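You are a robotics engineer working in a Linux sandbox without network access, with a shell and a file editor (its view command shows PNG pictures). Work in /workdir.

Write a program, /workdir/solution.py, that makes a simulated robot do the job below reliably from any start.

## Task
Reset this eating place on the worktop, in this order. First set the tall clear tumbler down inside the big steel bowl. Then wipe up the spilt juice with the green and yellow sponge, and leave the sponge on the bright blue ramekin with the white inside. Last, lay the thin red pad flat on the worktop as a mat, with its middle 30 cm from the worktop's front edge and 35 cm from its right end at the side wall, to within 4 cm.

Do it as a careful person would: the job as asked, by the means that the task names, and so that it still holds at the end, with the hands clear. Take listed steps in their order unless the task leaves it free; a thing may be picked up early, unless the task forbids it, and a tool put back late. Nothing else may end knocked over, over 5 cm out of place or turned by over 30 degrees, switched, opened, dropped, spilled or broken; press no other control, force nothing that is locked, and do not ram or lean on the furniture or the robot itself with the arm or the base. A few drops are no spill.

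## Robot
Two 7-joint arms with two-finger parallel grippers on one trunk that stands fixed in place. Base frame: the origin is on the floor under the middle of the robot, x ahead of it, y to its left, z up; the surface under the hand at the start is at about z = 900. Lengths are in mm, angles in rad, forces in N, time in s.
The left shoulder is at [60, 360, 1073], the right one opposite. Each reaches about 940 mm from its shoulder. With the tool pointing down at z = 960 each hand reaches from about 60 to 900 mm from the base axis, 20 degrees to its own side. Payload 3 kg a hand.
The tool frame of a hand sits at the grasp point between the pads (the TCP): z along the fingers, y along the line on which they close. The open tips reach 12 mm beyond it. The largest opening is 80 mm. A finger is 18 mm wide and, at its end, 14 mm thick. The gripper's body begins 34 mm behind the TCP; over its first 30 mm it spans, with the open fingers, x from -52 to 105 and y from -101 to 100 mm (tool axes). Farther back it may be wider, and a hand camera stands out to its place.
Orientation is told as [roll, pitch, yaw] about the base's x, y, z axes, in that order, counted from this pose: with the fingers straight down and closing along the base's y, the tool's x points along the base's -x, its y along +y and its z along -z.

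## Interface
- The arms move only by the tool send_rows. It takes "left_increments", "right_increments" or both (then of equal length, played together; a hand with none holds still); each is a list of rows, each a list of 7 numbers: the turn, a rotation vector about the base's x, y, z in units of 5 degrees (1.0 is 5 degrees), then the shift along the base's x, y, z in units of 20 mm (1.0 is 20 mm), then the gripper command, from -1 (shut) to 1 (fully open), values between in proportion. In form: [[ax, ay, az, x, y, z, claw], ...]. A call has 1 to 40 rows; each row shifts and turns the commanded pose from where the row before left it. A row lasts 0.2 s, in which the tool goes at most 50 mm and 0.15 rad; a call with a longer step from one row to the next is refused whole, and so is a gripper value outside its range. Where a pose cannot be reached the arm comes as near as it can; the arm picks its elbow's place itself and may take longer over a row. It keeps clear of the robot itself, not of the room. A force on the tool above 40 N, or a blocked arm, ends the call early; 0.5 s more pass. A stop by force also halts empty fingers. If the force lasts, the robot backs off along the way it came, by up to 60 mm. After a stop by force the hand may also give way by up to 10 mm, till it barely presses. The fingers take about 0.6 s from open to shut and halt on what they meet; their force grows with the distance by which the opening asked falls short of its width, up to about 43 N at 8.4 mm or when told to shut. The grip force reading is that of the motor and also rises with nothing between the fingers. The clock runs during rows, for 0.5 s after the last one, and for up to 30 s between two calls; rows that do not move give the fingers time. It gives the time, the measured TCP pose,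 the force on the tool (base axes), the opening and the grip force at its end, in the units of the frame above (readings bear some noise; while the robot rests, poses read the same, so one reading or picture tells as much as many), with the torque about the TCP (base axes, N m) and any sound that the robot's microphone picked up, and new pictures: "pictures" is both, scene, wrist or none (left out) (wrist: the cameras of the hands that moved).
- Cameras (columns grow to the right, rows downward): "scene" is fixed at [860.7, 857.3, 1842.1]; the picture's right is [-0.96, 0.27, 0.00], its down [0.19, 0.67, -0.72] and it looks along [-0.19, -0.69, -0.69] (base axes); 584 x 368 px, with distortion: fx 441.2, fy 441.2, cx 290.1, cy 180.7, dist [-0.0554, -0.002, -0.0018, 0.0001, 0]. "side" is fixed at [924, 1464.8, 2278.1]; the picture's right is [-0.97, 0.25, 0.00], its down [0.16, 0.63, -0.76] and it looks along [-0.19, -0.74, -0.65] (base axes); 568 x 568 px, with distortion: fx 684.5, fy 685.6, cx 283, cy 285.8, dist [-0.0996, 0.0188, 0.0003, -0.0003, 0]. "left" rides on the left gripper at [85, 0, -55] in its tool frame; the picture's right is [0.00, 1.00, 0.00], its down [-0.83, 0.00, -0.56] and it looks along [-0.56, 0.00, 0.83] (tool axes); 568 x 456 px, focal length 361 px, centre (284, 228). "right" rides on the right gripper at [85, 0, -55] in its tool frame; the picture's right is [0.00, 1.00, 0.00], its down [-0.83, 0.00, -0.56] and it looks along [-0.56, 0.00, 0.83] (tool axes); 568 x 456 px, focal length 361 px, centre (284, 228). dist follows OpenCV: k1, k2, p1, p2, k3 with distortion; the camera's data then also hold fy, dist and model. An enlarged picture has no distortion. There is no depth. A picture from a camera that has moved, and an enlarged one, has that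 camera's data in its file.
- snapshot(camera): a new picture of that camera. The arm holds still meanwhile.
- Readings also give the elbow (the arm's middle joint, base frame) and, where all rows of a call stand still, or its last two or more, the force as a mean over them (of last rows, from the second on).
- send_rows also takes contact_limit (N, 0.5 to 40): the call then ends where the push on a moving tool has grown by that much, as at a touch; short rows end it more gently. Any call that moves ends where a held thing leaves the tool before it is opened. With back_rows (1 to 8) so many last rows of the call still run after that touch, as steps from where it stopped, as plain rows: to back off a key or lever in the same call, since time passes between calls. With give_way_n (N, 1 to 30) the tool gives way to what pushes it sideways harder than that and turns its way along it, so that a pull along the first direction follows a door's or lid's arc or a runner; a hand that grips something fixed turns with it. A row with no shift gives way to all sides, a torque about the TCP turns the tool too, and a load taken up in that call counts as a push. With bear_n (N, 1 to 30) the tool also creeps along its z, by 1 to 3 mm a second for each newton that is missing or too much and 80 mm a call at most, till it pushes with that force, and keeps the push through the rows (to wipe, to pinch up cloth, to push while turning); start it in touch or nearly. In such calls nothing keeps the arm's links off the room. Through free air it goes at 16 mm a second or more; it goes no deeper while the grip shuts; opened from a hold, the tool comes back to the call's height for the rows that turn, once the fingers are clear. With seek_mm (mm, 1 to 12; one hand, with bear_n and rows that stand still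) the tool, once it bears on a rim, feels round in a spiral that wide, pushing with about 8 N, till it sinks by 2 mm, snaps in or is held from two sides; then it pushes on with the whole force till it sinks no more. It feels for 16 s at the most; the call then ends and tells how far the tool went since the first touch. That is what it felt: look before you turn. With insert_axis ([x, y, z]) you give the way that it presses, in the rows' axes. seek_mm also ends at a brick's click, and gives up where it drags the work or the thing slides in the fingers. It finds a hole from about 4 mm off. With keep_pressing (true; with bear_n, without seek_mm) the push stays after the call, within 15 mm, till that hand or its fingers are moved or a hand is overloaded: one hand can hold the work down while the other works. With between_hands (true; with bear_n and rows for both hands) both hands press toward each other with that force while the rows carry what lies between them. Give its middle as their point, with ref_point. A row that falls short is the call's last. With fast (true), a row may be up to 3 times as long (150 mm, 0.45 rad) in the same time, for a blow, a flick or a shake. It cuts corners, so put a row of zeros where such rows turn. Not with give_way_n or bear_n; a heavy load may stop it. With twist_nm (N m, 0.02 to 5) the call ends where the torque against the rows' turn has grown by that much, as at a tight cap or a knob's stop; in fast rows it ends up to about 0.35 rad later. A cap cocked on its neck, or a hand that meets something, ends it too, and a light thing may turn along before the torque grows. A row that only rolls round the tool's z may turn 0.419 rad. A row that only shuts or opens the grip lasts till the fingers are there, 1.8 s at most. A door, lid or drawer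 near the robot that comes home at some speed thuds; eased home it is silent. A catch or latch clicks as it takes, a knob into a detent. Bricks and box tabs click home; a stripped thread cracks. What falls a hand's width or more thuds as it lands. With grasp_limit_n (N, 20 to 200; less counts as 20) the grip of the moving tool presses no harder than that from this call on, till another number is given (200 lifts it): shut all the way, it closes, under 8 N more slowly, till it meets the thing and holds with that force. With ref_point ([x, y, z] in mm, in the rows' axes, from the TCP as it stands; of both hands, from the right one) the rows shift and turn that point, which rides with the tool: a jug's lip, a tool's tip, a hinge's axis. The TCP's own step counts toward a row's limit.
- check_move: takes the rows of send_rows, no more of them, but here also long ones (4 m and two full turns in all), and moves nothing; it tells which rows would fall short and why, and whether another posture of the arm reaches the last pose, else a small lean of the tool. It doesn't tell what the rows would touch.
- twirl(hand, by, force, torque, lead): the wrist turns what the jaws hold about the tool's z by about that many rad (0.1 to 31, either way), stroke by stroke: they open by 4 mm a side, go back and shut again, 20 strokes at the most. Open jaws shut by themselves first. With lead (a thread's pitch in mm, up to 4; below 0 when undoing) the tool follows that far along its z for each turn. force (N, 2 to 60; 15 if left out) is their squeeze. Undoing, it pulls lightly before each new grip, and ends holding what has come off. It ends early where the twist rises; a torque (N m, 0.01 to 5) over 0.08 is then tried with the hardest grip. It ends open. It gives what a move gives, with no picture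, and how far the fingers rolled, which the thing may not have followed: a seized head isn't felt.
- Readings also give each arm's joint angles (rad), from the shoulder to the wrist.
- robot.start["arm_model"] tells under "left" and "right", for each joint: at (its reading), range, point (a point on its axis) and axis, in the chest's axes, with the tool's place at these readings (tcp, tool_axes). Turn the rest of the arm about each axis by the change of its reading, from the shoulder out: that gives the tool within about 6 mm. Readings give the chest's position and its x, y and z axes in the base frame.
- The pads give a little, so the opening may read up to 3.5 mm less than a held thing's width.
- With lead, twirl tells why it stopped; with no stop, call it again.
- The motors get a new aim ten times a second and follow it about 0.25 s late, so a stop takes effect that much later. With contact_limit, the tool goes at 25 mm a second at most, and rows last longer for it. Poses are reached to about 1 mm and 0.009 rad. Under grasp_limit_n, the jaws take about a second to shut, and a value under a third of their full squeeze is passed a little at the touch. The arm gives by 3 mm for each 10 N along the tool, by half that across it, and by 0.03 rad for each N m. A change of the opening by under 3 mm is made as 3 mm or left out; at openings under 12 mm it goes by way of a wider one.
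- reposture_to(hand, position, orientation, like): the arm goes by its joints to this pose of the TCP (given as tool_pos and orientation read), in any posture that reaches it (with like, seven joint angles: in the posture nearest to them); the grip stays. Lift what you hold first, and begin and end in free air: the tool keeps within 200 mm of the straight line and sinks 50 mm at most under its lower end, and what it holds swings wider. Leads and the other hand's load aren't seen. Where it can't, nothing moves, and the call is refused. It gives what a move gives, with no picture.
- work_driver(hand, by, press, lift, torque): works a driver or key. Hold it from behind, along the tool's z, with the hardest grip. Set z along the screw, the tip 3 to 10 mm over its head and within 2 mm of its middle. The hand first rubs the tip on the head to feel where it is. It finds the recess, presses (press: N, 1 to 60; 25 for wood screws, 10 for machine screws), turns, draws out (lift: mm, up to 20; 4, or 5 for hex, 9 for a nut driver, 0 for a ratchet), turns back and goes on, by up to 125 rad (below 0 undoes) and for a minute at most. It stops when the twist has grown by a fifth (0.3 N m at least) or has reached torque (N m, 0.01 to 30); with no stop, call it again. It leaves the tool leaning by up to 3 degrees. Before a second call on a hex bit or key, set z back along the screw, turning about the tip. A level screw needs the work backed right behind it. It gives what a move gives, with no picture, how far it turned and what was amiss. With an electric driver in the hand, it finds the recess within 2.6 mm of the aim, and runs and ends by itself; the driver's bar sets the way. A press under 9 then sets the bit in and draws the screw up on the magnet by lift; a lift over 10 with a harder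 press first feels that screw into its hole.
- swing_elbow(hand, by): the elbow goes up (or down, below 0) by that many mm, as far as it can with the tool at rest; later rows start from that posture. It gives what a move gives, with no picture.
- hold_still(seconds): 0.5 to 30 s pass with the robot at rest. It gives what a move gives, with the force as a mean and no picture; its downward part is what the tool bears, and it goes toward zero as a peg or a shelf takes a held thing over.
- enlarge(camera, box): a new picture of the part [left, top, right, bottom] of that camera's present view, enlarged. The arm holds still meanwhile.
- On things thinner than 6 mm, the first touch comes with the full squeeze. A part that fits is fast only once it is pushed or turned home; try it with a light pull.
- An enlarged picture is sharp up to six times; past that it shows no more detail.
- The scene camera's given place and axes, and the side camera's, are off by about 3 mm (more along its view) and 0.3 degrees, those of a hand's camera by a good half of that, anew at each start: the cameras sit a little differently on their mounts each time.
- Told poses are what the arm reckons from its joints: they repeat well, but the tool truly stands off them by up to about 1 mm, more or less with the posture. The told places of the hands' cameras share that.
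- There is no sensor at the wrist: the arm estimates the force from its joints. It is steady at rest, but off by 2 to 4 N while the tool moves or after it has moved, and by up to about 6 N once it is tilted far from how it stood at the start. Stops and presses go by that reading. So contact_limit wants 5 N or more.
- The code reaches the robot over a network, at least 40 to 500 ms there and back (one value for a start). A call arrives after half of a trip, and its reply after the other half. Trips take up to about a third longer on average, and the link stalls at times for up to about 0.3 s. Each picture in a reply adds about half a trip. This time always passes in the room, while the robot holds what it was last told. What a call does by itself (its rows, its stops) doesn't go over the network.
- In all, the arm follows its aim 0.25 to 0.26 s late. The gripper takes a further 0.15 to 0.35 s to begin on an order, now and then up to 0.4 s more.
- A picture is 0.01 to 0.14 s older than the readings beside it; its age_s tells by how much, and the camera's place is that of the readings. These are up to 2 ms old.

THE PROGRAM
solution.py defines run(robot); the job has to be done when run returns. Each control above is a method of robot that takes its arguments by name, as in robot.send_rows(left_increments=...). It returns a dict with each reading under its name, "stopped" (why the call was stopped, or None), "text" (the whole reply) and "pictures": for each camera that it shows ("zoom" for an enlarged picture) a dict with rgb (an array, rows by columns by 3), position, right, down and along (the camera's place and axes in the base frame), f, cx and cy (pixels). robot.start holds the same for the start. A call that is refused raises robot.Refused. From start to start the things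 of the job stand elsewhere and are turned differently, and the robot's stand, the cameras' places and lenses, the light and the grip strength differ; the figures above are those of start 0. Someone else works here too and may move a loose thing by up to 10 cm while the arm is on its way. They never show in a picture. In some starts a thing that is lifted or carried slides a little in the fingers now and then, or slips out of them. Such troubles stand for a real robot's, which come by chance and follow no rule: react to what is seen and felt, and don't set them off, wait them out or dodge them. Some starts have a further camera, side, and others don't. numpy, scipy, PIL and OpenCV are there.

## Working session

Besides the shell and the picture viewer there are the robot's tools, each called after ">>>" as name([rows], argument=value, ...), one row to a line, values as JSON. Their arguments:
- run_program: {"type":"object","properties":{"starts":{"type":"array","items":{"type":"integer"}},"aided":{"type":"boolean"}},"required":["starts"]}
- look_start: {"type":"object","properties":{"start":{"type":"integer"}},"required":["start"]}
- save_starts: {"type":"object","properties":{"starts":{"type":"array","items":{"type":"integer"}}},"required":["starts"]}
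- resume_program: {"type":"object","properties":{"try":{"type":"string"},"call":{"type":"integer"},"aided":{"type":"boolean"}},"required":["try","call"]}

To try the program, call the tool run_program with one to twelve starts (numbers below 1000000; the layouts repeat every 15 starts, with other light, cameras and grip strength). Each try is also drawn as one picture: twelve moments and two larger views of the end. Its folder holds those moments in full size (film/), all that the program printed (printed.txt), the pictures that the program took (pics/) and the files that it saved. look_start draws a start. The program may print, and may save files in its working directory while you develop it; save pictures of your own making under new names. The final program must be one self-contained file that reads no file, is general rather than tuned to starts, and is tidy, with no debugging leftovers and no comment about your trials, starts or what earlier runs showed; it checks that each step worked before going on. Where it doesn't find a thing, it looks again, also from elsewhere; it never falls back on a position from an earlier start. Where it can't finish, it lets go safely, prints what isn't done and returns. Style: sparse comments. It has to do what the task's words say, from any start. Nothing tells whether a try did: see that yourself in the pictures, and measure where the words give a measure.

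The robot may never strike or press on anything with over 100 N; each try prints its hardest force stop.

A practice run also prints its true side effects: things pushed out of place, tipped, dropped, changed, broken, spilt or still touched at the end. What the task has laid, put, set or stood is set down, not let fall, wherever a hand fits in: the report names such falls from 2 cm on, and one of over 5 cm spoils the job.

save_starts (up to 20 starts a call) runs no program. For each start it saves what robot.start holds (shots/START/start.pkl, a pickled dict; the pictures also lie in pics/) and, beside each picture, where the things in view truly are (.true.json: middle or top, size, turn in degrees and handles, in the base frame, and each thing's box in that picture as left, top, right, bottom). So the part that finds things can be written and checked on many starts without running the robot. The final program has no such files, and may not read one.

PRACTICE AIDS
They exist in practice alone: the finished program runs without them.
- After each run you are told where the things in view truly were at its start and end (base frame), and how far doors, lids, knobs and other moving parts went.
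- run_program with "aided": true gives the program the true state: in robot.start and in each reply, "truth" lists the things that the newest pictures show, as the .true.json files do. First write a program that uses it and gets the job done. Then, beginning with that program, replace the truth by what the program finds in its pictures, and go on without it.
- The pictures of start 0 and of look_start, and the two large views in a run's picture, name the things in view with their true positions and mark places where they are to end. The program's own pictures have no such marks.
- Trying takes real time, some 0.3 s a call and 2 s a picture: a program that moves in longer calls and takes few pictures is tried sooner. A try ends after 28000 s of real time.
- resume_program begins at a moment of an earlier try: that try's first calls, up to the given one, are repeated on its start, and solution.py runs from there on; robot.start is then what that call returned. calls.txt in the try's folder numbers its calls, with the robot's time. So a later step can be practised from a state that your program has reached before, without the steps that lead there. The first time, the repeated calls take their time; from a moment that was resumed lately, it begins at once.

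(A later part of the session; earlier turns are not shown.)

>>> resume_program(try="014_start6", call=78, aided=true)

```text
start 6: the program ran to its end; ended at 348 s after 116 calls; force stops 4, the hardest at 40 N; side effects: none; picture: runs/015_start6/film.png
truly, at the start (base frame, mm): cut glass tumbler middle [705.0, -389.0, 959.0], turned -168.0 degrees; steel mixing bowl middle [530.0, 120.0, 953.0], turned -90.0 degrees; sponge middle [603.0, -92.0, 916.0]; ramekin middle [766.0, -111.0, 923.0], turned -170.0 degrees; scouring pad middle [536.0, -400.0, 905.0], turned -2.0 degrees; right end of the worktop top [965.0, -370.0, 900.0], turned -90.0 degrees; oil bottle cap middle [820.0, 235.0, 1113.0], turned -80.0 degrees; yellow egg separator middle [720.0, 88.0, 944.0], turned -115.0 degrees; clean floral bowl middle [730.0, 110.0, 928.0], turned -90.0 degrees; salt pot middle [700.0, 235.0, 920.0], turned -90.0 degrees; oil bottle middle [820.0, 235.0, 1009.0], turned -80.0 degrees
truly, at the end (base frame, mm): cut glass tumbler middle [528.0, 124.0, 962.0], turned -114.0 degrees; steel mixing bowl middle [530.0, 120.0, 953.0], turned -90.0 degrees; sponge middle [767.0, -115.0, 962.0]; ramekin middle [766.0, -111.0, 923.0], turned -170.0 degrees; scouring pad middle [540.0, -409.0, 905.0], turned -2.0 degrees; right end of the worktop top [965.0, -370.0, 900.0], turned -90.0 degrees
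truly, parts that move: dial turns from 0 (shut) to 355 (open) degrees: 0 at the start, 0 to 0 on the way, 0 at the end; kitchen scale tare button slides from 0 (shut) to 2 (open) mm: -0 at the start, -0 to -0 on the way, -0 at the end
20 0 N 6 step 5 deeper 0 touch -0.2 F [-0.7, -1.1, 3.9] went [49.3 43.7] moved [45. 37.] 0.0 stopped in row 16
20 0 N 6 step 5 deeper 0 touch -0.4 F [0.6, 1.5, 7.3] went [-61.2 -57. ] moved [-52. -52.] 0.0 
20 0 N 3 step 10 deeper 0 touch -0.2 F [-2.1, 0.7, 0.2] went [151.4 145.3] moved [74. 64.] 0.0 
20 0 N 3 step 10 deeper 0 touch -0.5 F [-0.2, 1.1, 0.8] went [-82.6 -69.5] moved [-48. -47.] 0.0 
20 0 N 3 step 5 deeper 0 touch -0.5 F [-0.7, 0.6, 2.3] went [126.4 130.3] moved [116. 116.] 0.0 
20 0 N 3 step 5 deeper 0 touch -0.9 F [0.3, 1.0, 2.5] went [-151.7 -139.3] moved [-138. -130.] 0.0 
20 0 N 0 step 10 deeper 1.5 touch -0.5 F [-0.6, -0.1, 1.0] went [64.1 62.2] moved [43. 34.] 0.0 stopped in row 12
20 0 N 0 step 10 deeper 1.5 touch -0.6 F [-0.9, -0.5, 1.8] went [-56.5 -41.6] moved [-35. -30.] 0.0 
20 0 N 0 step 5 deeper 1.5 touch -1.1 F [-0.4, -0.9, 1.8] went [139.7 137.1] moved [129. 122.] 0.0 
20 0 N 0 step 5 deeper 1.5 touch -0.8 F [0.3, 0.7, 1.3] went [-151.4 -135.5] moved [-128. -120.] 0.0 
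50 0 N 6 step 10 deeper 0 touch -0.1 F [-0.9, -0.2, 0.7] went [58.7 57.6] moved [41. 36.] 0.0 stopped in row 11
50 0 N 6 step 10 deeper 0 touch -0.4 F [0.1, 1.8, 6.6] went [-62.7 -49.6] moved [-43. -40.] 0.0 
20 30 N 6 step 10 deeper 0 touch -0.2 F [-2.5, -2.9, 5.1] went [140.4 140. ] moved [115. 111.] 0.0 
20 30 N 6 step 10 deeper 0 touch -0.3 F [0.8, 2.2, 6.1] went [-135.  -121.6] moved [-108. -104.] 0.0 
20 0 N 0 step 10 deeper 3 touch 0.0 F [-0.5, -0.5, 1.6] went [54.4 54.7] moved [38. 32.] 1.0 stopped in row 11
20 0 N 0 step 10 deeper 3 touch -0.6 F [0.1, 0.6, 3.8] went [-65.  -48.3] moved [-45. -38.] -1.0
```

```bash
cd /workdir; ls; ls dev; wc -l dev/p*.py; cat dev/build.sh; cat dev/p0_head.py dev/p1_see.py
```

```text
dev
dev_bak_0434
pics
runs
shots
solution.py
start0
a.png
b.png
base.py
base2.py
build.sh
c.png
data.py
e1.py
e2.py
e3.py
e4.py
e5.py
e6.py
e7.py
edit.py
lib.py
p0_head.py
p1_see.py
p2_arm.py
p3_job.py
sheet.py
t_close.py
t_fixed.py
t_grasp.py
t_in.py
t_line.py
t_mask.py
t_see.py
z_log.py
  104 dev/p0_head.py
  282 dev/p1_see.py
  147 dev/p2_arm.py
  490 dev/p3_job.py
 1023 total
#!/bin/sh
cd /workdir
cat dev/p[0-9]_*.py > solution.py
[ "$1" = log ] && cat dev/z_log.py >> solution.py
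python3 -c "import ast;ast.parse(open('solution.py').read())" && wc -l solution.py
"""Reset an eating place: tumbler into the bowl, wipe the juice, sponge onto the ramekin, pad to its place.

Lengths are in mm, angles in degrees. A hand's pose is [x, y, z, lean_x, lean_y, yaw]: the lean is the
level direction in which the fingers point, times their angle from straight down.
"""
import heapq
from functools import cache, cached_property
from itertools import dropwhile, pairwise, product
from typing import NamedTuple

import cv2
import numpy as np
from scipy import ndimage
from scipy.spatial import KDTree
from scipy.spatial.transform import Rotation

TOP = 900.0
MAT_FROM_FRONT, MAT_FROM_WALL = 300.0, 350.0

# Round things, as radii at heights over the foot.
TUMBLER = np.array([[27.0, 0], [34.5, 118]])
RAMEKIN = np.array([[42.0, 0], [44.5, 46]])
BOWL = np.array([[48.0, 0], [72, 20], [92, 50], [105, 85], [110.5, 106]])
ROUND = {"tumbler": TUMBLER, "ramekin": RAMEKIN, "bowl": BOWL}
BOWL_FLOOR = 4.0
GLASS = np.array([70.0, 70, 118])
SPONGE = np.array([90.0, 60, 32])
PAD = np.array([150.0, 100, 9])

SHOULDER = np.array([60.0, -360, 1073])
REACH = 708.0
OPEN, DRAG_OPENING = 80.0, 20.0
CRUISE = TOP + 245
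CLUTTER_TOP = TOP + 58
FEW_DROPS = 12
CAMERA = np.array([85.0, 0, -55])
SIGHTS = np.array([[-0.454, 0, 0.891], [-0.26, 0, 0.966], [-0.213, -0.449, 0.868]])
LEFT_PARK = np.array([380.0, 430, 1330, 0, 0, -45])
SURVEY = np.array([[520.0, -260, 1340, -15, 0, 0], [540, -20, 1320, -10, 0, 0], [600, -330, 1260, 0, 0, 0],
                   [430, -340, 1300, -12, 0, 0], [600, -160, 1340, 0, 0, 90], [620, 60, 1300, 0, 0, 0]])


class Setback(Exception):
    pass


class Slab(NamedTuple):
    """A box that lies level: its middle, the bearing of its length, its size and the height of its foot."""
    xy: np.ndarray
    yaw: float
    size: np.ndarray
    foot: float = TOP

    def local(self, points):
        d = np.asarray(points)[..., :2] - self.xy
        return np.stack([d @ unit(self.yaw), d @ unit(self.yaw + 90)], -1)

    def solid(self):
        a, b, c = self.size
        points = box_points((-a / 2, a / 2), (-b / 2, b / 2), (self.foot, self.foot + c))
        return at_height(self.xy + points[:, :2] @ unit(self.yaw + np.array([0, 90])), points[:, 2])

    def corners(self):
        signs = np.array([[1, 1], [1, -1], [-1, -1], [-1, 1]])
        return self.xy + signs * self.size[:2] / 2 @ np.array([unit(self.yaw), unit(self.yaw + 90)])


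class Worktop(NamedTuple):
    """The front edge and the side wall, as inward normals and offsets."""
    normals: np.ndarray
    offsets: np.ndarray

    def inset(self, points):
        return np.asarray(points)[..., :2] @ self.normals.T - self.offsets

    def place(self, from_front, from_wall):
        return np.linalg.solve(self.normals, self.offsets + [from_front, from_wall])


def unit(angle):
    return np.stack([np.cos(np.radians(angle)), np.sin(np.radians(angle))], -1)


def bearing(v):
    return np.degrees(np.arctan2(v[..., 1], v[..., 0]))


def length(v):
    return np.linalg.norm(v, axis=-1)


def at_height(xy, z):
    xy = np.asarray(xy, float)
    return np.concatenate([xy, np.broadcast_to(z, xy.shape[:-1])[..., None]], -1)


def middle_of(thing):
    return thing.xy if isinstance(thing, Slab) else np.atleast_2d(thing).mean(0)


def grid(low, high, step):
    xs, ys = (np.arange(a, b + step / 2, step) for a, b in zip(low, high))
    return np.stack(np.meshgrid(xs, ys, indexing="ij"), -1)


# ---------------------------------------------------------------- seeing

class View:
    """A picture with its camera. Colours are log ratios to green, counted from the worktop's colour."""

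    def __init__(self, picture, white=None, hidden=()):
        self.place = np.array(picture["position"], float)
        self.axes = np.array([picture[k] for k in ("right", "down", "along")], float)
        self.focal = np.array([picture["f"], picture.get("fy", picture["f"])])
        self.centre = np.array([picture["cx"], picture["cy"]])
        rgb = np.ascontiguousarray(picture["rgb"])
        self.shape = rgb.shape[:2]
        if picture.get("dist") is not None:
            lens = np.diag([*self.focal, 1.0])
            lens[:2, 2] = self.centre
            rgb = cv2.undistort(rgb, lens, np.array(picture["dist"], float))
        log = np.log(cv2.GaussianBlur(rgb.astype(np.float32), (0, 0), 0.9) + 10)
        self.light = np.log(cv2.GaussianBlur(rgb.mean(2, dtype=np.float32), (0, 0), 0.9) + 25)
        colour = log[..., ::2] - log[..., 1:2]
        if white is None:
            white = np.median(colour[self.light > np.median(self.light)], axis=0)
        self.white = white
        self.warm, self.cold = np.moveaxis(colour - white, 2, 0)
        self.free = np.ones(self.shape, np.float32)
        for solid in hidden:
            cv2.fillConvexPoly(self.free, cv2.convexHull(self.pixels(solid).round().astype(np.int32)), 0)
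        self.free = cv2.erode(self.free, np.ones((11, 11)))

    def pixels(self, points):
        d = (points - self.place) @ self.axes.T
        return self.centre + self.focal * d[..., :2] / np.maximum(d[..., 2:], 1)

    def on_plane(self, pixels, z):
        ray = at_height((pixels - self.centre) / self.focal, 1.0) @ self.axes
        return self.place[:2] + ray[..., :2] * (z - self.place[2]) / np.minimum(ray[..., 2:], -0.01)

    def sample(self, image, pixels):
        flat = pixels.reshape(-1, pixels.shape[-2], 2).astype(np.float32)
        image = image.astype(np.float32, copy=False)
        parts = [cv2.remap(image, flat[i:i + 30000], None, cv2.INTER_LINEAR) for i in range(0, len(flat), 30000)]
        return np.concatenate(parts).reshape(pixels.shape[:-1] + image.shape[2:])

    def sees(self, points):
        return self.sample(self.free, self.pixels(points)) > 0.99

    def blobs(self, mask, least=40):
        labels, count = ndimage.label(ndimage.binary_opening(mask) & (self.free > 0))
        found = [np.argwhere(labels == k + 1)[:, ::-1] for k in np.flatnonzero(np.bincount(labels.ravel())[1:] >= least)]
        return sorted(found, key=len, reverse=True)

    @cached_property
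    def red(self):
        return (self.warm > 0.42) & (self.cold > -0.15)

    @cached_property
    def green(self):
        return (self.warm < -0.18) & (self.cold < 0.02)

    @cached_property
    def yellow(self):
        return (self.cold < -0.38) & (self.warm > -0.18)

    @cached_property
    def blue(self):
        return self.cold - self.warm > 0.45

    @cached_property
    def juice(self):
        return (self.warm > 0.1) & (self.warm < 0.35) & (self.cold < -0.12) & (self.cold > -0.45)

    @cached_property
    def edges(self):
        """The direction of the brightness slope as a doubled angle, so that faint edges count as strong ones do."""
        gx, gy = (cv2.Sobel(self.light, cv2.CV_32F, *order) for order in ((1, 0), (0, 1)))
        power = gx * gx + gy * gy
        field = np.dstack([gx * gx - gy * gy, 2 * gx * gy])
        field *= (self.free / (power + 2 * np.median(power) + 1e-5))[..., None]
        return {blur: cv2.GaussianBlur(field, (0, 0), blur) for blur in (1.0, 2.0)}


def outline(view, xy, profile, foot, count):
    """Points on the rim, foot and sides of round things standing at xy, and their directions."""
    (r0, _), (r1, height) = profile[0], profile[-1]
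    angles = np.arange(count) * 360 / count
    ring = np.broadcast_to(unit(angles), (len(xy), count, 2))
    round_about = np.broadcast_to(at_height(unit(angles + 90), 0.0), (len(xy), count, 3))
    middle = xy[:, None]
    parts = {"rim": (at_height(middle + r1 * ring, foot + height), round_about),
             "foot": (at_height(middle + r0 * ring, foot + 2), round_about)}
    to_camera = view.place[:2] - xy
    cone = r0 + (r1 - r0) * (view.place[2] - foot) / height
    spread = np.degrees(np.arccos(np.minimum(cone / np.maximum(length(to_camera), 1), 1)))
    out = unit(bearing(to_camera)[:, None] + spread[:, None] * np.resize([1, -1], count))
    up = np.linspace(0.1, 0.95, count)
    parts["side"] = (at_height(middle + (r0 + (r1 - r0) * up)[:, None] * out, foot + height * up),
                     at_height((r1 - r0) / height * out, 1.0))
    return parts, spread > 25


def edge_match(view, blur, points, directions):
    pixels = view.pixels(points)
    along = view.pixels(points + directions) - pixels
    du, dv = np.moveaxis(along / np.maximum(length(along), 1e-6)[..., None], -1, 0)
    seen = view.sample(view.edges[blur], pixels)
    return seen[..., 0] * (dv * dv - du * du) - seen[..., 1] * 2 * du * dv


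def search(score, low, high, step, keep=6):
    """The best place in a box by score(places, blur), coarse to fine, and its score."""
    places = grid(low, high, step)
    coarse = score(places.reshape(-1, 2), 2.0).reshape(places.shape[:2])
    peaks = coarse == ndimage.maximum_filter(coarse, 7)
    best, best_score = None, -np.inf
    for xy in places[peaks][np.argsort(-coarse[peaks])[:keep]]:
        for span, fine in ((1.5 * step, step / 4), (step / 3, step / 12)):
            near = grid(xy - span, xy + span, fine).reshape(-1, 2)
            scores = score(near, 1.0)
            xy = near[scores.argmax()]
        if scores.max() > best_score:
            best, best_score = xy, scores.max()
    return best, best_score


def mean_seen(view, points, values, least=0.5):
    """The mean over the points in view, marked down where fewer than the least part of them are."""
    seen = view.sees(points)
    return (values * seen).sum(1) / np.maximum(seen.sum(1), least * seen.shape[1])


def fit_tumbler(view, low, high, foot=TOP):
    solid = (np.hypot(view.warm, view.cold) > 0.3) * view.free

    def score(xy, blur):
        parts, has_sides = outline(view, xy, TUMBLER, foot, int(72 / blur))
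        match = {name: mean_seen(view, part[0], edge_match(view, blur, *part), 0.7) for name, part in parts.items()}
        side = np.where(has_sides, match["side"], match["rim"])
        coloured = view.sample(solid, view.pixels(parts["foot"][0])).mean(1)
        each = np.array([match["rim"], match["foot"], side])
        return (each.mean(0) + each.min(0)) / 2 - coloured / 2

    return search(score, low, high, 4.0)


def find_tumbler(view, low, high):
    xy, score = fit_tumbler(view, low, high)
    return xy if score > 0.33 else None


def glass_ring(view, bowl):
    """How clearly a tumbler's rim shows, from close above, as a pale ring in the bowl's smooth shading."""
    radius, height = TUMBLER[-1]
    ring = unit(np.arange(0, 360, 5))
    places = grid(bowl - 24, bowl + 24, 1.0).reshape(-1, 1, 2)
    rings = (at_height(places + (radius + out) * ring, TOP + BOWL_FLOOR + height) for out in (-6.5, -2, 2.5, 7))
    inside, rim, near, far = (view.sample(view.light, view.pixels(points)) for points in rings)
    return np.median(rim - near - np.maximum(inside - rim, near - far), axis=1).max()


def fit_bowl(view):
    steel = ((view.cold > 0.04) & (np.abs(view.warm) < 0.15)) * view.free
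    radius, height = BOWL[-1]
    angles = np.arange(0, 360, 5)

    def score(xy, blur):
        rim, inside = (at_height(xy[:, None] + r * unit(angles), TOP + height - 2) for r in (radius - 1, radius - 20))
        match = mean_seen(view, rim, edge_match(view, blur, rim, at_height(unit(angles + 90), 0.0)))
        return match * (0.5 + 0.5 * mean_seen(view, inside, view.sample(steel, view.pixels(inside))))

    return search(score, [380, -200], [860, 460], 4.0)


def find_bowl(view):
    xy, score = fit_bowl(view)
    return xy if score > 0.5 else None


def fit_ramekin(view):
    """The ramekin, by its rim, the blue outside that faces the camera and the pale mouth."""
    radius, height = RAMEKIN[-1]
    blue = view.blue * view.free

    def score(xy, blur):
        soft = cv2.GaussianBlur(blue, (0, 0), 2 * blur)
        to_camera = bearing(view.place[:2] - xy)[:, None]
        out = unit(to_camera + np.tile(np.linspace(-55, 55, 12), 4))
        wall = at_height(xy[:, None] + (radius - 1) * out, TOP + np.repeat([8, 18, 28, 38], 12))
        ring = unit(np.arange(0, 360, 10))
        mouth = at_height(xy[:, None] + (radius - 9) * ring, TOP + height)
        apron = at_height(xy[:, None] + (radius + 6) * out[:, :12], TOP)
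        wall, mouth, apron = (view.sample(soft, view.pixels(p)).mean(1) for p in (wall, mouth, apron))
        rim = outline(view, xy, RAMEKIN, TOP, 48)[0]["rim"]
        return (wall - mouth - apron + mean_seen(view, rim[0], edge_match(view, blur, *rim), 0.6)) / 2

    found = []
    for blob in view.blobs(view.blue)[:3]:
        guess = np.median(view.on_plane(blob, TOP + height / 2), axis=0)
        found.append(search(score, guess - 70, guess + 70, 4.0, keep=2))
    return max(found, key=lambda f: f[1], default=(None, 0.0))


def find_ramekin(view):
    xy, score = fit_ramekin(view)
    return xy if score > 0.38 else None


def find_clutter(view, near):
    """Points of the yellow utensils that reach up to the ramekin's rim."""
    by_sponge = ndimage.binary_dilation(view.green, iterations=3)
    blobs = [blob for blob in view.blobs(view.yellow & (view.cold < -0.6)) if not by_sponge[blob[:, 1], blob[:, 0]].any()]
    points = view.on_plane(np.concatenate([np.empty((0, 2)), *blobs]), CLUTTER_TOP)
    return 4 * np.round(points[length(points - near) < 130] / 4)


def fit_rectangle(view, blob, z):
    points = view.on_plane(blob, z).astype(np.float32)
    middle, size, yaw = cv2.minAreaRect(points)
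    if size[0] < size[1]:
        size, yaw = size[::-1], yaw + 90
    return np.array(middle), yaw, np.array(size)


def find_pad(view):
    for blob in view.blobs(view.red, 200):
        xy, yaw, size = fit_rectangle(view, blob, TOP + PAD[2] - 2)
        pad = Slab(xy, yaw, PAD)
        if np.abs(size - PAD[:2]).max() < 14 and view.sees(at_height(pad.corners(), TOP + PAD[2])).sum() >= 3:
            return pad
    return None


def wet_map(view, low, high):
    """A grid of places on the worktop, and which of them have the juice's colour."""
    places = grid(low, high, 2.0)
    fringe = ndimage.binary_dilation(view.red | view.green | view.blue | (view.cold < -0.6), iterations=5)
    wet = view.sample(view.juice * view.free * ~fringe, view.pixels(at_height(places, TOP))) > 0.5
    return places, ndimage.binary_opening(wet, np.ones((2, 2)))


def find_spill(view, worktop):
    places, wet = wet_map(view, worktop.place(10, 10), worktop.place(520, 680))
    labels = ndimage.label(wet)[0]
    largest = labels == 1 + np.bincount(labels.ravel(), minlength=2)[1:].argmax()
    whole = largest.sum() > 150 and view.sees(at_height(places[ndimage.binary_dilation(largest, iterations=3)], TOP)).all()
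    return places[largest] if whole else None


def find_line(view, inward, offsets, span, contrast):
    """The innermost strong line on the worktop, as its normal's bearing and its offset along that normal."""
    angles = inward + np.arange(-6, 6.1, 0.5)
    scores = []
    for angle in angles:
        points = at_height(offsets[:, None, None] * unit(angle) + span[:, None] * unit(angle + 90), TOP)
        seen = ndimage.minimum_filter1d(view.sees(points), 17, axis=0, mode="constant")
        strength = np.tanh(contrast(view.sample(view.light, view.pixels(points))))
        scores.append((strength * seen).sum(1) / np.maximum(seen.sum(1), len(span) / 2))
    scores = np.array(scores)
    best = scores.max(0)
    lines = np.flatnonzero((best == ndimage.maximum_filter1d(best, 25)) & (best > max(0.5, 0.75 * best.max())))
    return (angles[scores[:, lines[-1]].argmax()], offsets[lines[-1]]) if len(lines) else None


def find_worktop(view):
    def step(light):
        return (np.roll(light, -2, 0) - np.roll(light, 2, 0)) / 0.25

    def crease(light):
        return (np.minimum(np.roll(light, -8, 0), np.roll(light, 8, 0)) - light) / 0.1

    front = find_line(view, 0, np.arange(250, 700, 2.0), np.arange(-480, 0, 6.0), step)
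    wall = front and find_line(view, 90, np.arange(-850, -400, 2.0), -front[1] - np.arange(20, 420, 6.0), crease)
    return wall and Worktop(unit(np.array([front[0], wall[0]])), np.array([front[1], wall[1]]))


def find_sponge(view, ramekin):
    """The sponge by its green top, on the ramekin or on the worktop."""
    for blob, foot in product(view.blobs(view.green, 150), (TOP + RAMEKIN[-1, 1], TOP)):
        xy, yaw, size = fit_rectangle(view, blob, foot + SPONGE[2] - 3)
        borne = foot == TOP or ramekin is not None and length(xy - ramekin) < 40
        if borne and np.abs(size - SPONGE[:2] - 4).max() < 6:
            return Slab(xy, yaw, SPONGE, foot)
    return None
```

```bash
cd /workdir; cat dev/p2_arm.py; cat dev/z_log.py; cat dev/edit.py
```

```text
# ---------------------------------------------------------------- the arm

def tool_axes(pose):
    lean = Rotation.from_rotvec([pose[4], -pose[3], 0], degrees=True)
    return (lean * Rotation.from_euler("z", pose[5], degrees=True)).as_matrix() @ np.diag([-1.0, 1, -1])


def in_room(pose, points):
    return pose[:3] + points @ tool_axes(pose).T


def shifted(pose, shift):
    return pose + np.pad(np.asarray(shift, float), (0, 3))


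def backed(pose, distance):
    return shifted(pose, -distance * tool_axes(pose)[:, 2])


def wound(yaw, xy):
    """The same yaw, within the turn that the wrist has when the hand is over xy."""
    middle = bearing(np.asarray(xy) - SHOULDER[:2]) + 45
    return middle + (yaw - middle + 180) % 360 - 180


def stretch(pose):
    """The distance from shoulder to wrist."""
    along = tool_axes(pose)[:, 2]
    flange = pose[:3] - 207 * along - SHOULDER
    aside = flange - along * (flange @ along)
    return length(flange - 88 * aside / length(aside))


def in_reach(pose):
    return stretch(pose) < REACH and abs(pose[5] - bearing(pose[:2] - SHOULDER[:2]) - 45) < 150


def drawn_in(pose):
    while stretch(pose) > REACH - 5:
        pose = shifted(pose, at_height(-5 * unit(bearing(pose[:2] - SHOULDER[:2])), 0.0))
    return pose


def steps(start, way, step, turn):
    """The way, cut into steps no longer than these."""
    poses = []
    for a, b in pairwise([start, *way]):
        count = int(max(length((b - a)[:3]) / step, (length((b - a)[3:5]) + abs(b[5] - a[5])) / turn)) + 1
        poses.extend(np.linspace(a, b, count + 1)[1:])
    return poses


def box_points(*sides, step=10):
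    return np.array(list(product(*(np.linspace(a, b, int(abs(b - a) / step) + 2) for a, b in sides))))


@cache
def finger_parts(opening):
    """The two fingertips and then the two links behind them, in the tool's frame."""
    half = opening / 2
    tips = [box_points((-9, 9), (side * half, side * (half + 14)), (-7, 12), step=6) for side in (1, -1)]
    return tips + [box_points((-10, 10), (side * half, side * (half + 26)), (-34, -7)) for side in (1, -1)]


@cache
def hand_body():
    wrist = [at_height(r * unit(np.arange(0, 360, 20)), z) for r, z in ((90, -110), (90, -150), (60, -200), (60, -260))]
    return np.concatenate([box_points((-20, 20), (-102, 102), (-34, -70), step=18),
                           box_points((-30, 30), (-102, 102), (-70, -112), step=25),
                           box_points((-52, -25), (-16, 16), (-45, -80), step=18),
                           box_points((76, 111), (-13, 13), (-48, -83), step=18), *wrist])


class Arm:
    def __init__(self, robot, side):
        self.robot, self.side = robot, side
        self.shoulder = SHOULDER * [1, 1 if side == "right" else -1, 1]
        self.opening = OPEN
        self.white = View(robot.start["pictures"][side]).white
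        self.note(robot.start)

    def note(self, reply):
        turn = Rotation.from_euler("xyz", reply[f"{self.side}_orientation"])
        along = turn.apply([0, 0, -1])
        lean = np.degrees(np.arctan2(length(along[:2]), -along[2])) * unit(bearing(along))
        yaw = bearing((Rotation.from_rotvec([-lean[1], lean[0], 0], degrees=True) * turn).apply([1, 0, 0]))
        place = reply[f"{self.side}_tool_pos"]
        self.pose = np.array([*place, *lean, wound(yaw, place[:2])])
        self.elbow = np.array(reply[f"{self.side}_elbow"])
        self.width = reply[f"{self.side}_gripper_width"]
        self.squeeze = reply[f"{self.side}_finger_force"]

    def rows(self, way, step, turn):
        poses = [self.pose, *steps(self.pose, way, step, turn)]
        turns = [Rotation.from_matrix(tool_axes(b) @ tool_axes(a).T).as_rotvec(degrees=True) for a, b in pairwise(poses)]
        claw = np.full(len(turns), 2 * self.opening / OPEN - 1)
        return np.column_stack([np.array(turns) / 5, np.diff(poses, axis=0)[:, :3] / 20, claw]).tolist()

    def can_follow(self, way):
        reply = self.robot.check_move(**{f"{self.side}_increments": self.rows(way, 120, 30)})
        return not any("fall short" in key for key in reply)

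    def send(self, rows, **options):
        """Plays the rows and tells why they were stopped, if they were."""
        for first in range(0, len(rows), 40):
            reply = self.robot.send_rows(**{f"{self.side}_increments": rows[first:first + 40]}, pictures="none", **options)
            self.note(reply)
            if reply["stopped"]:
                return reply["stopped"]
        return None

    def move(self, *way, step=40, **options):
        poses, count = steps(self.pose, way, step, 7.5), 36 if options else 14
        for first in range(0, len(poses), count):
            part = poses[first:first + count]
            stopped = self.send(self.rows(part, step + 2, 8), **options)
            if stopped or length((self.pose - part[-1])[:3]) > 15:
                raise Setback(stopped or "the arm fell short")
            if not options and self.pose[2] > TOP + 40:
                self.raise_elbow()

    def raise_elbow(self):
        """Keeps the elbow over the line from shoulder to wrist, and so off the wall."""
        across = unit(bearing(backed(self.pose, 207)[:3] - self.shoulder) + 90)
        if abs((self.elbow - self.shoulder)[:2] @ across) > 45:
            self.note(self.robot.swing_elbow(hand=self.side, by=200))

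    def feel(self, goal, force=5):
        """Goes slowly towards the goal and tells whether it touched something on the way."""
        stopped = self.send(self.rows([goal], 4, 2), contact_limit=force)
        if stopped and "left the tool" in stopped:
            raise Setback(stopped)
        return stopped is not None

    def grip(self, opening, **options):
        self.opening = opening
        self.send([[0, 0, 0, 0, 0, 0, 2 * opening / OPEN - 1]], **options)

    def pause(self):
        self.note(self.robot.hold_still(seconds=0.5))

    def view(self, load=None):
        reply = self.robot.snapshot(camera=self.side)
        solids = finger_parts(round(self.width)) + ([] if load is None else [load])
        return View(reply["pictures"][self.side], self.white, [in_room(self.pose, solid) for solid in solids])


# ---- development logging
import pickle, time as _time
np.set_printoptions(suppress=True, precision=1, linewidth=220)
NAMES = {"tumbler": "cut glass tumbler", "bowl": "steel mixing bowl", "ramekin": "ramekin", "sponge": "sponge", "pad": "scouring pad"}
LOG = open("log.txt", "w", buffering=1)
def log(*a): print(*a, file=LOG)
class Spy:
    def __init__(self, robot):
        self.robot, self.start, self.Refused = robot, robot.start, robot.Refused
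        self.truth, self.n, self.k, self.t, self.elbow = {}, 0, 0, 0, 0
        self.take(robot.start)
    def take(self, r):
        self.t = r.get("t", self.t)
        if "right_elbow" in r: self.elbow = min(self.elbow, r["right_elbow"][1])
        for t in r.get("truth") or []:
            old = self.truth.get(t["name"])
            if old and t["name"] != "egg" and "centre" in t and length(np.array(t["centre"]) - old["centre"]) > 3:
                log("      truth moved", t["name"], old["centre"], "->", t["centre"], "tilt", t.get("tilt"))
            self.truth[t["name"]] = t
        return r
    def send_rows(self, **k):
        self.n += 1
        side = "left" if "left_increments" in k else "right"
        r = self.robot.send_rows(**k)
        opts = {a: b for a, b in k.items() if a not in ("pictures", side + "_increments")}
        log(f"{self.n:3d} t={r['t']} {side[0]} rows {len(k[side + '_increments'])}", opts, r[side + "_tool_pos"], np.degrees(r[side + "_orientation"]).round(), "F", r[side + "_force"], "w", r[side + "_gripper_width"], "gf", r[side + "_finger_force"], "el", r[side + "_elbow"], (r["stopped"] or "")[:110], r.get("sound", ""))
        return self.take(r)
    def check_move(self, **k):
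        self.n += 1
        r = self.robot.check_move(**k)
        log(f"{self.n:3d} check", len(list(k.values())[0]), r["text"][:200].replace("\n", " "))
        return r
    def hold_still(self, **k):
        self.n += 1
        r = self.robot.hold_still(**k)
        log(f"{self.n:3d} still F", r["right_force"], "M", r["right_moment"], "w", r["right_gripper_width"], "gf", r["right_finger_force"])
        return self.take(r)
    def swing_elbow(self, **k):
        self.n += 1
        r = self.robot.swing_elbow(**k)
        log(f"{self.n:3d} t={r['t']} swing", k["hand"], "el", r[k["hand"] + "_elbow"], r["stopped"] or "")
        return self.take(r)
    def snapshot(self, camera):
        self.n += 1
        r = self.take(self.robot.snapshot(camera=camera))
        self.picture = r["pictures"][camera]
        if camera == "scene":
            name = f"v{self.k:02d}s"; cv2.imwrite(name + ".png", self.picture["rgb"][..., ::-1])
            pickle.dump(dict({a: b for a, b in self.picture.items() if a != "rgb"}, truth=dict(self.truth), pose={"right": np.zeros(6)}), open(name + ".pkl", "wb"))
        return r
_view = Arm.view
def _spy_view(self, load=None):
    v = _view(self, load); s = self.robot; s.k += 1
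    name = f"v{s.k:02d}" + ("l" if self.side == "left" else "")
    cv2.imwrite(name + ".png", s.picture["rgb"][..., ::-1])
    pickle.dump(dict({a: b for a, b in s.picture.items() if a != "rgb"}, truth=dict(s.truth), pose={self.side: self.pose}, width=self.width, white=self.white, load=load), open(name + ".pkl", "wb"))
    log(f"{s.n:3d} picture", name)
    return v
Arm.view = _spy_view
_look = Job.look
def _spy_look(self, *also):
    t0 = _time.process_time(); found = _look(self, *also); T = self.arm.robot.truth; out = []
    for n in found:
        xy = None if n == "worktop" else middle_of(self.known[n])
        out.append(n + (str(xy - T[NAMES[n]]["centre"][:2]) if n in NAMES and NAMES[n] in T else "@" + str(xy if xy is not None else self.known[n].offsets)))
    log("      look", also, " ".join(out), f"{_time.process_time() - t0:.1f}s")
    return found
Job.look = _spy_look
_choose = Job.choose
def _spy_choose(self, options, ignore=()):
    t0 = _time.process_time(); o = _choose(self, options, ignore)
    log("      choose", len(options), o and (round(o.cost, 1), o.poses[-1], o.opening, o.hold and o.hold[1:], "gap", round(self.clearance(o, ignore), 1)), f"{_time.process_time() - t0:.1f}s")
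    return o
Job.choose = _spy_choose
_left = Job.juice_left
def _spy_left(self):
    w = _left(self); log("      juice", len(w), w.mean(0) if len(w) else ""); return w
Job.juice_left = _spy_left
_stands = glass_ring
def glass_ring(view, bowl):
    s = _stands(view, bowl); log("      stands in", s); return s
_confirm = Job.confirm
def _spy_confirm(self, name, find):
    def f(view):
        xy, s = (fit_bowl if name == "bowl" else fit_ramekin)(view); log("      confirm", name, None if xy is None else xy - self.known[name], round(s, 2)); return find(view)
    return _confirm(self, name, f)
Job.confirm = _spy_confirm
_attempt = Job.attempt
def _spy_attempt(self, name, step, refused):
    def logged():
        log("==", name)
        try: step()
        except (Setback, refused) as e: log("!!", e); raise
    return _attempt(self, name, logged, refused)
Job.attempt = _spy_attempt
_run = run
def run(robot):
    spy = Spy(robot); _run(spy); log("elbow min y", spy.elbow)
H, S, A, J, Z = ("/workdir/dev/"+n for n in ("p0_head.py", "p1_see.py", "p2_arm.py", "p3_job.py", "z_log.py"))
def sub(path, old, new):
    s = open(path).read()
    assert s.count(old) == 1, (path, old, s.count(old))
    open(path, "w").write(s.replace(old, new))
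def between(path, a, b, new):
    s = open(path).read()
    i = s.index(a); j = s.index(b, i)
    open(path, "w").write(s[:i] + new + s[j:])
```

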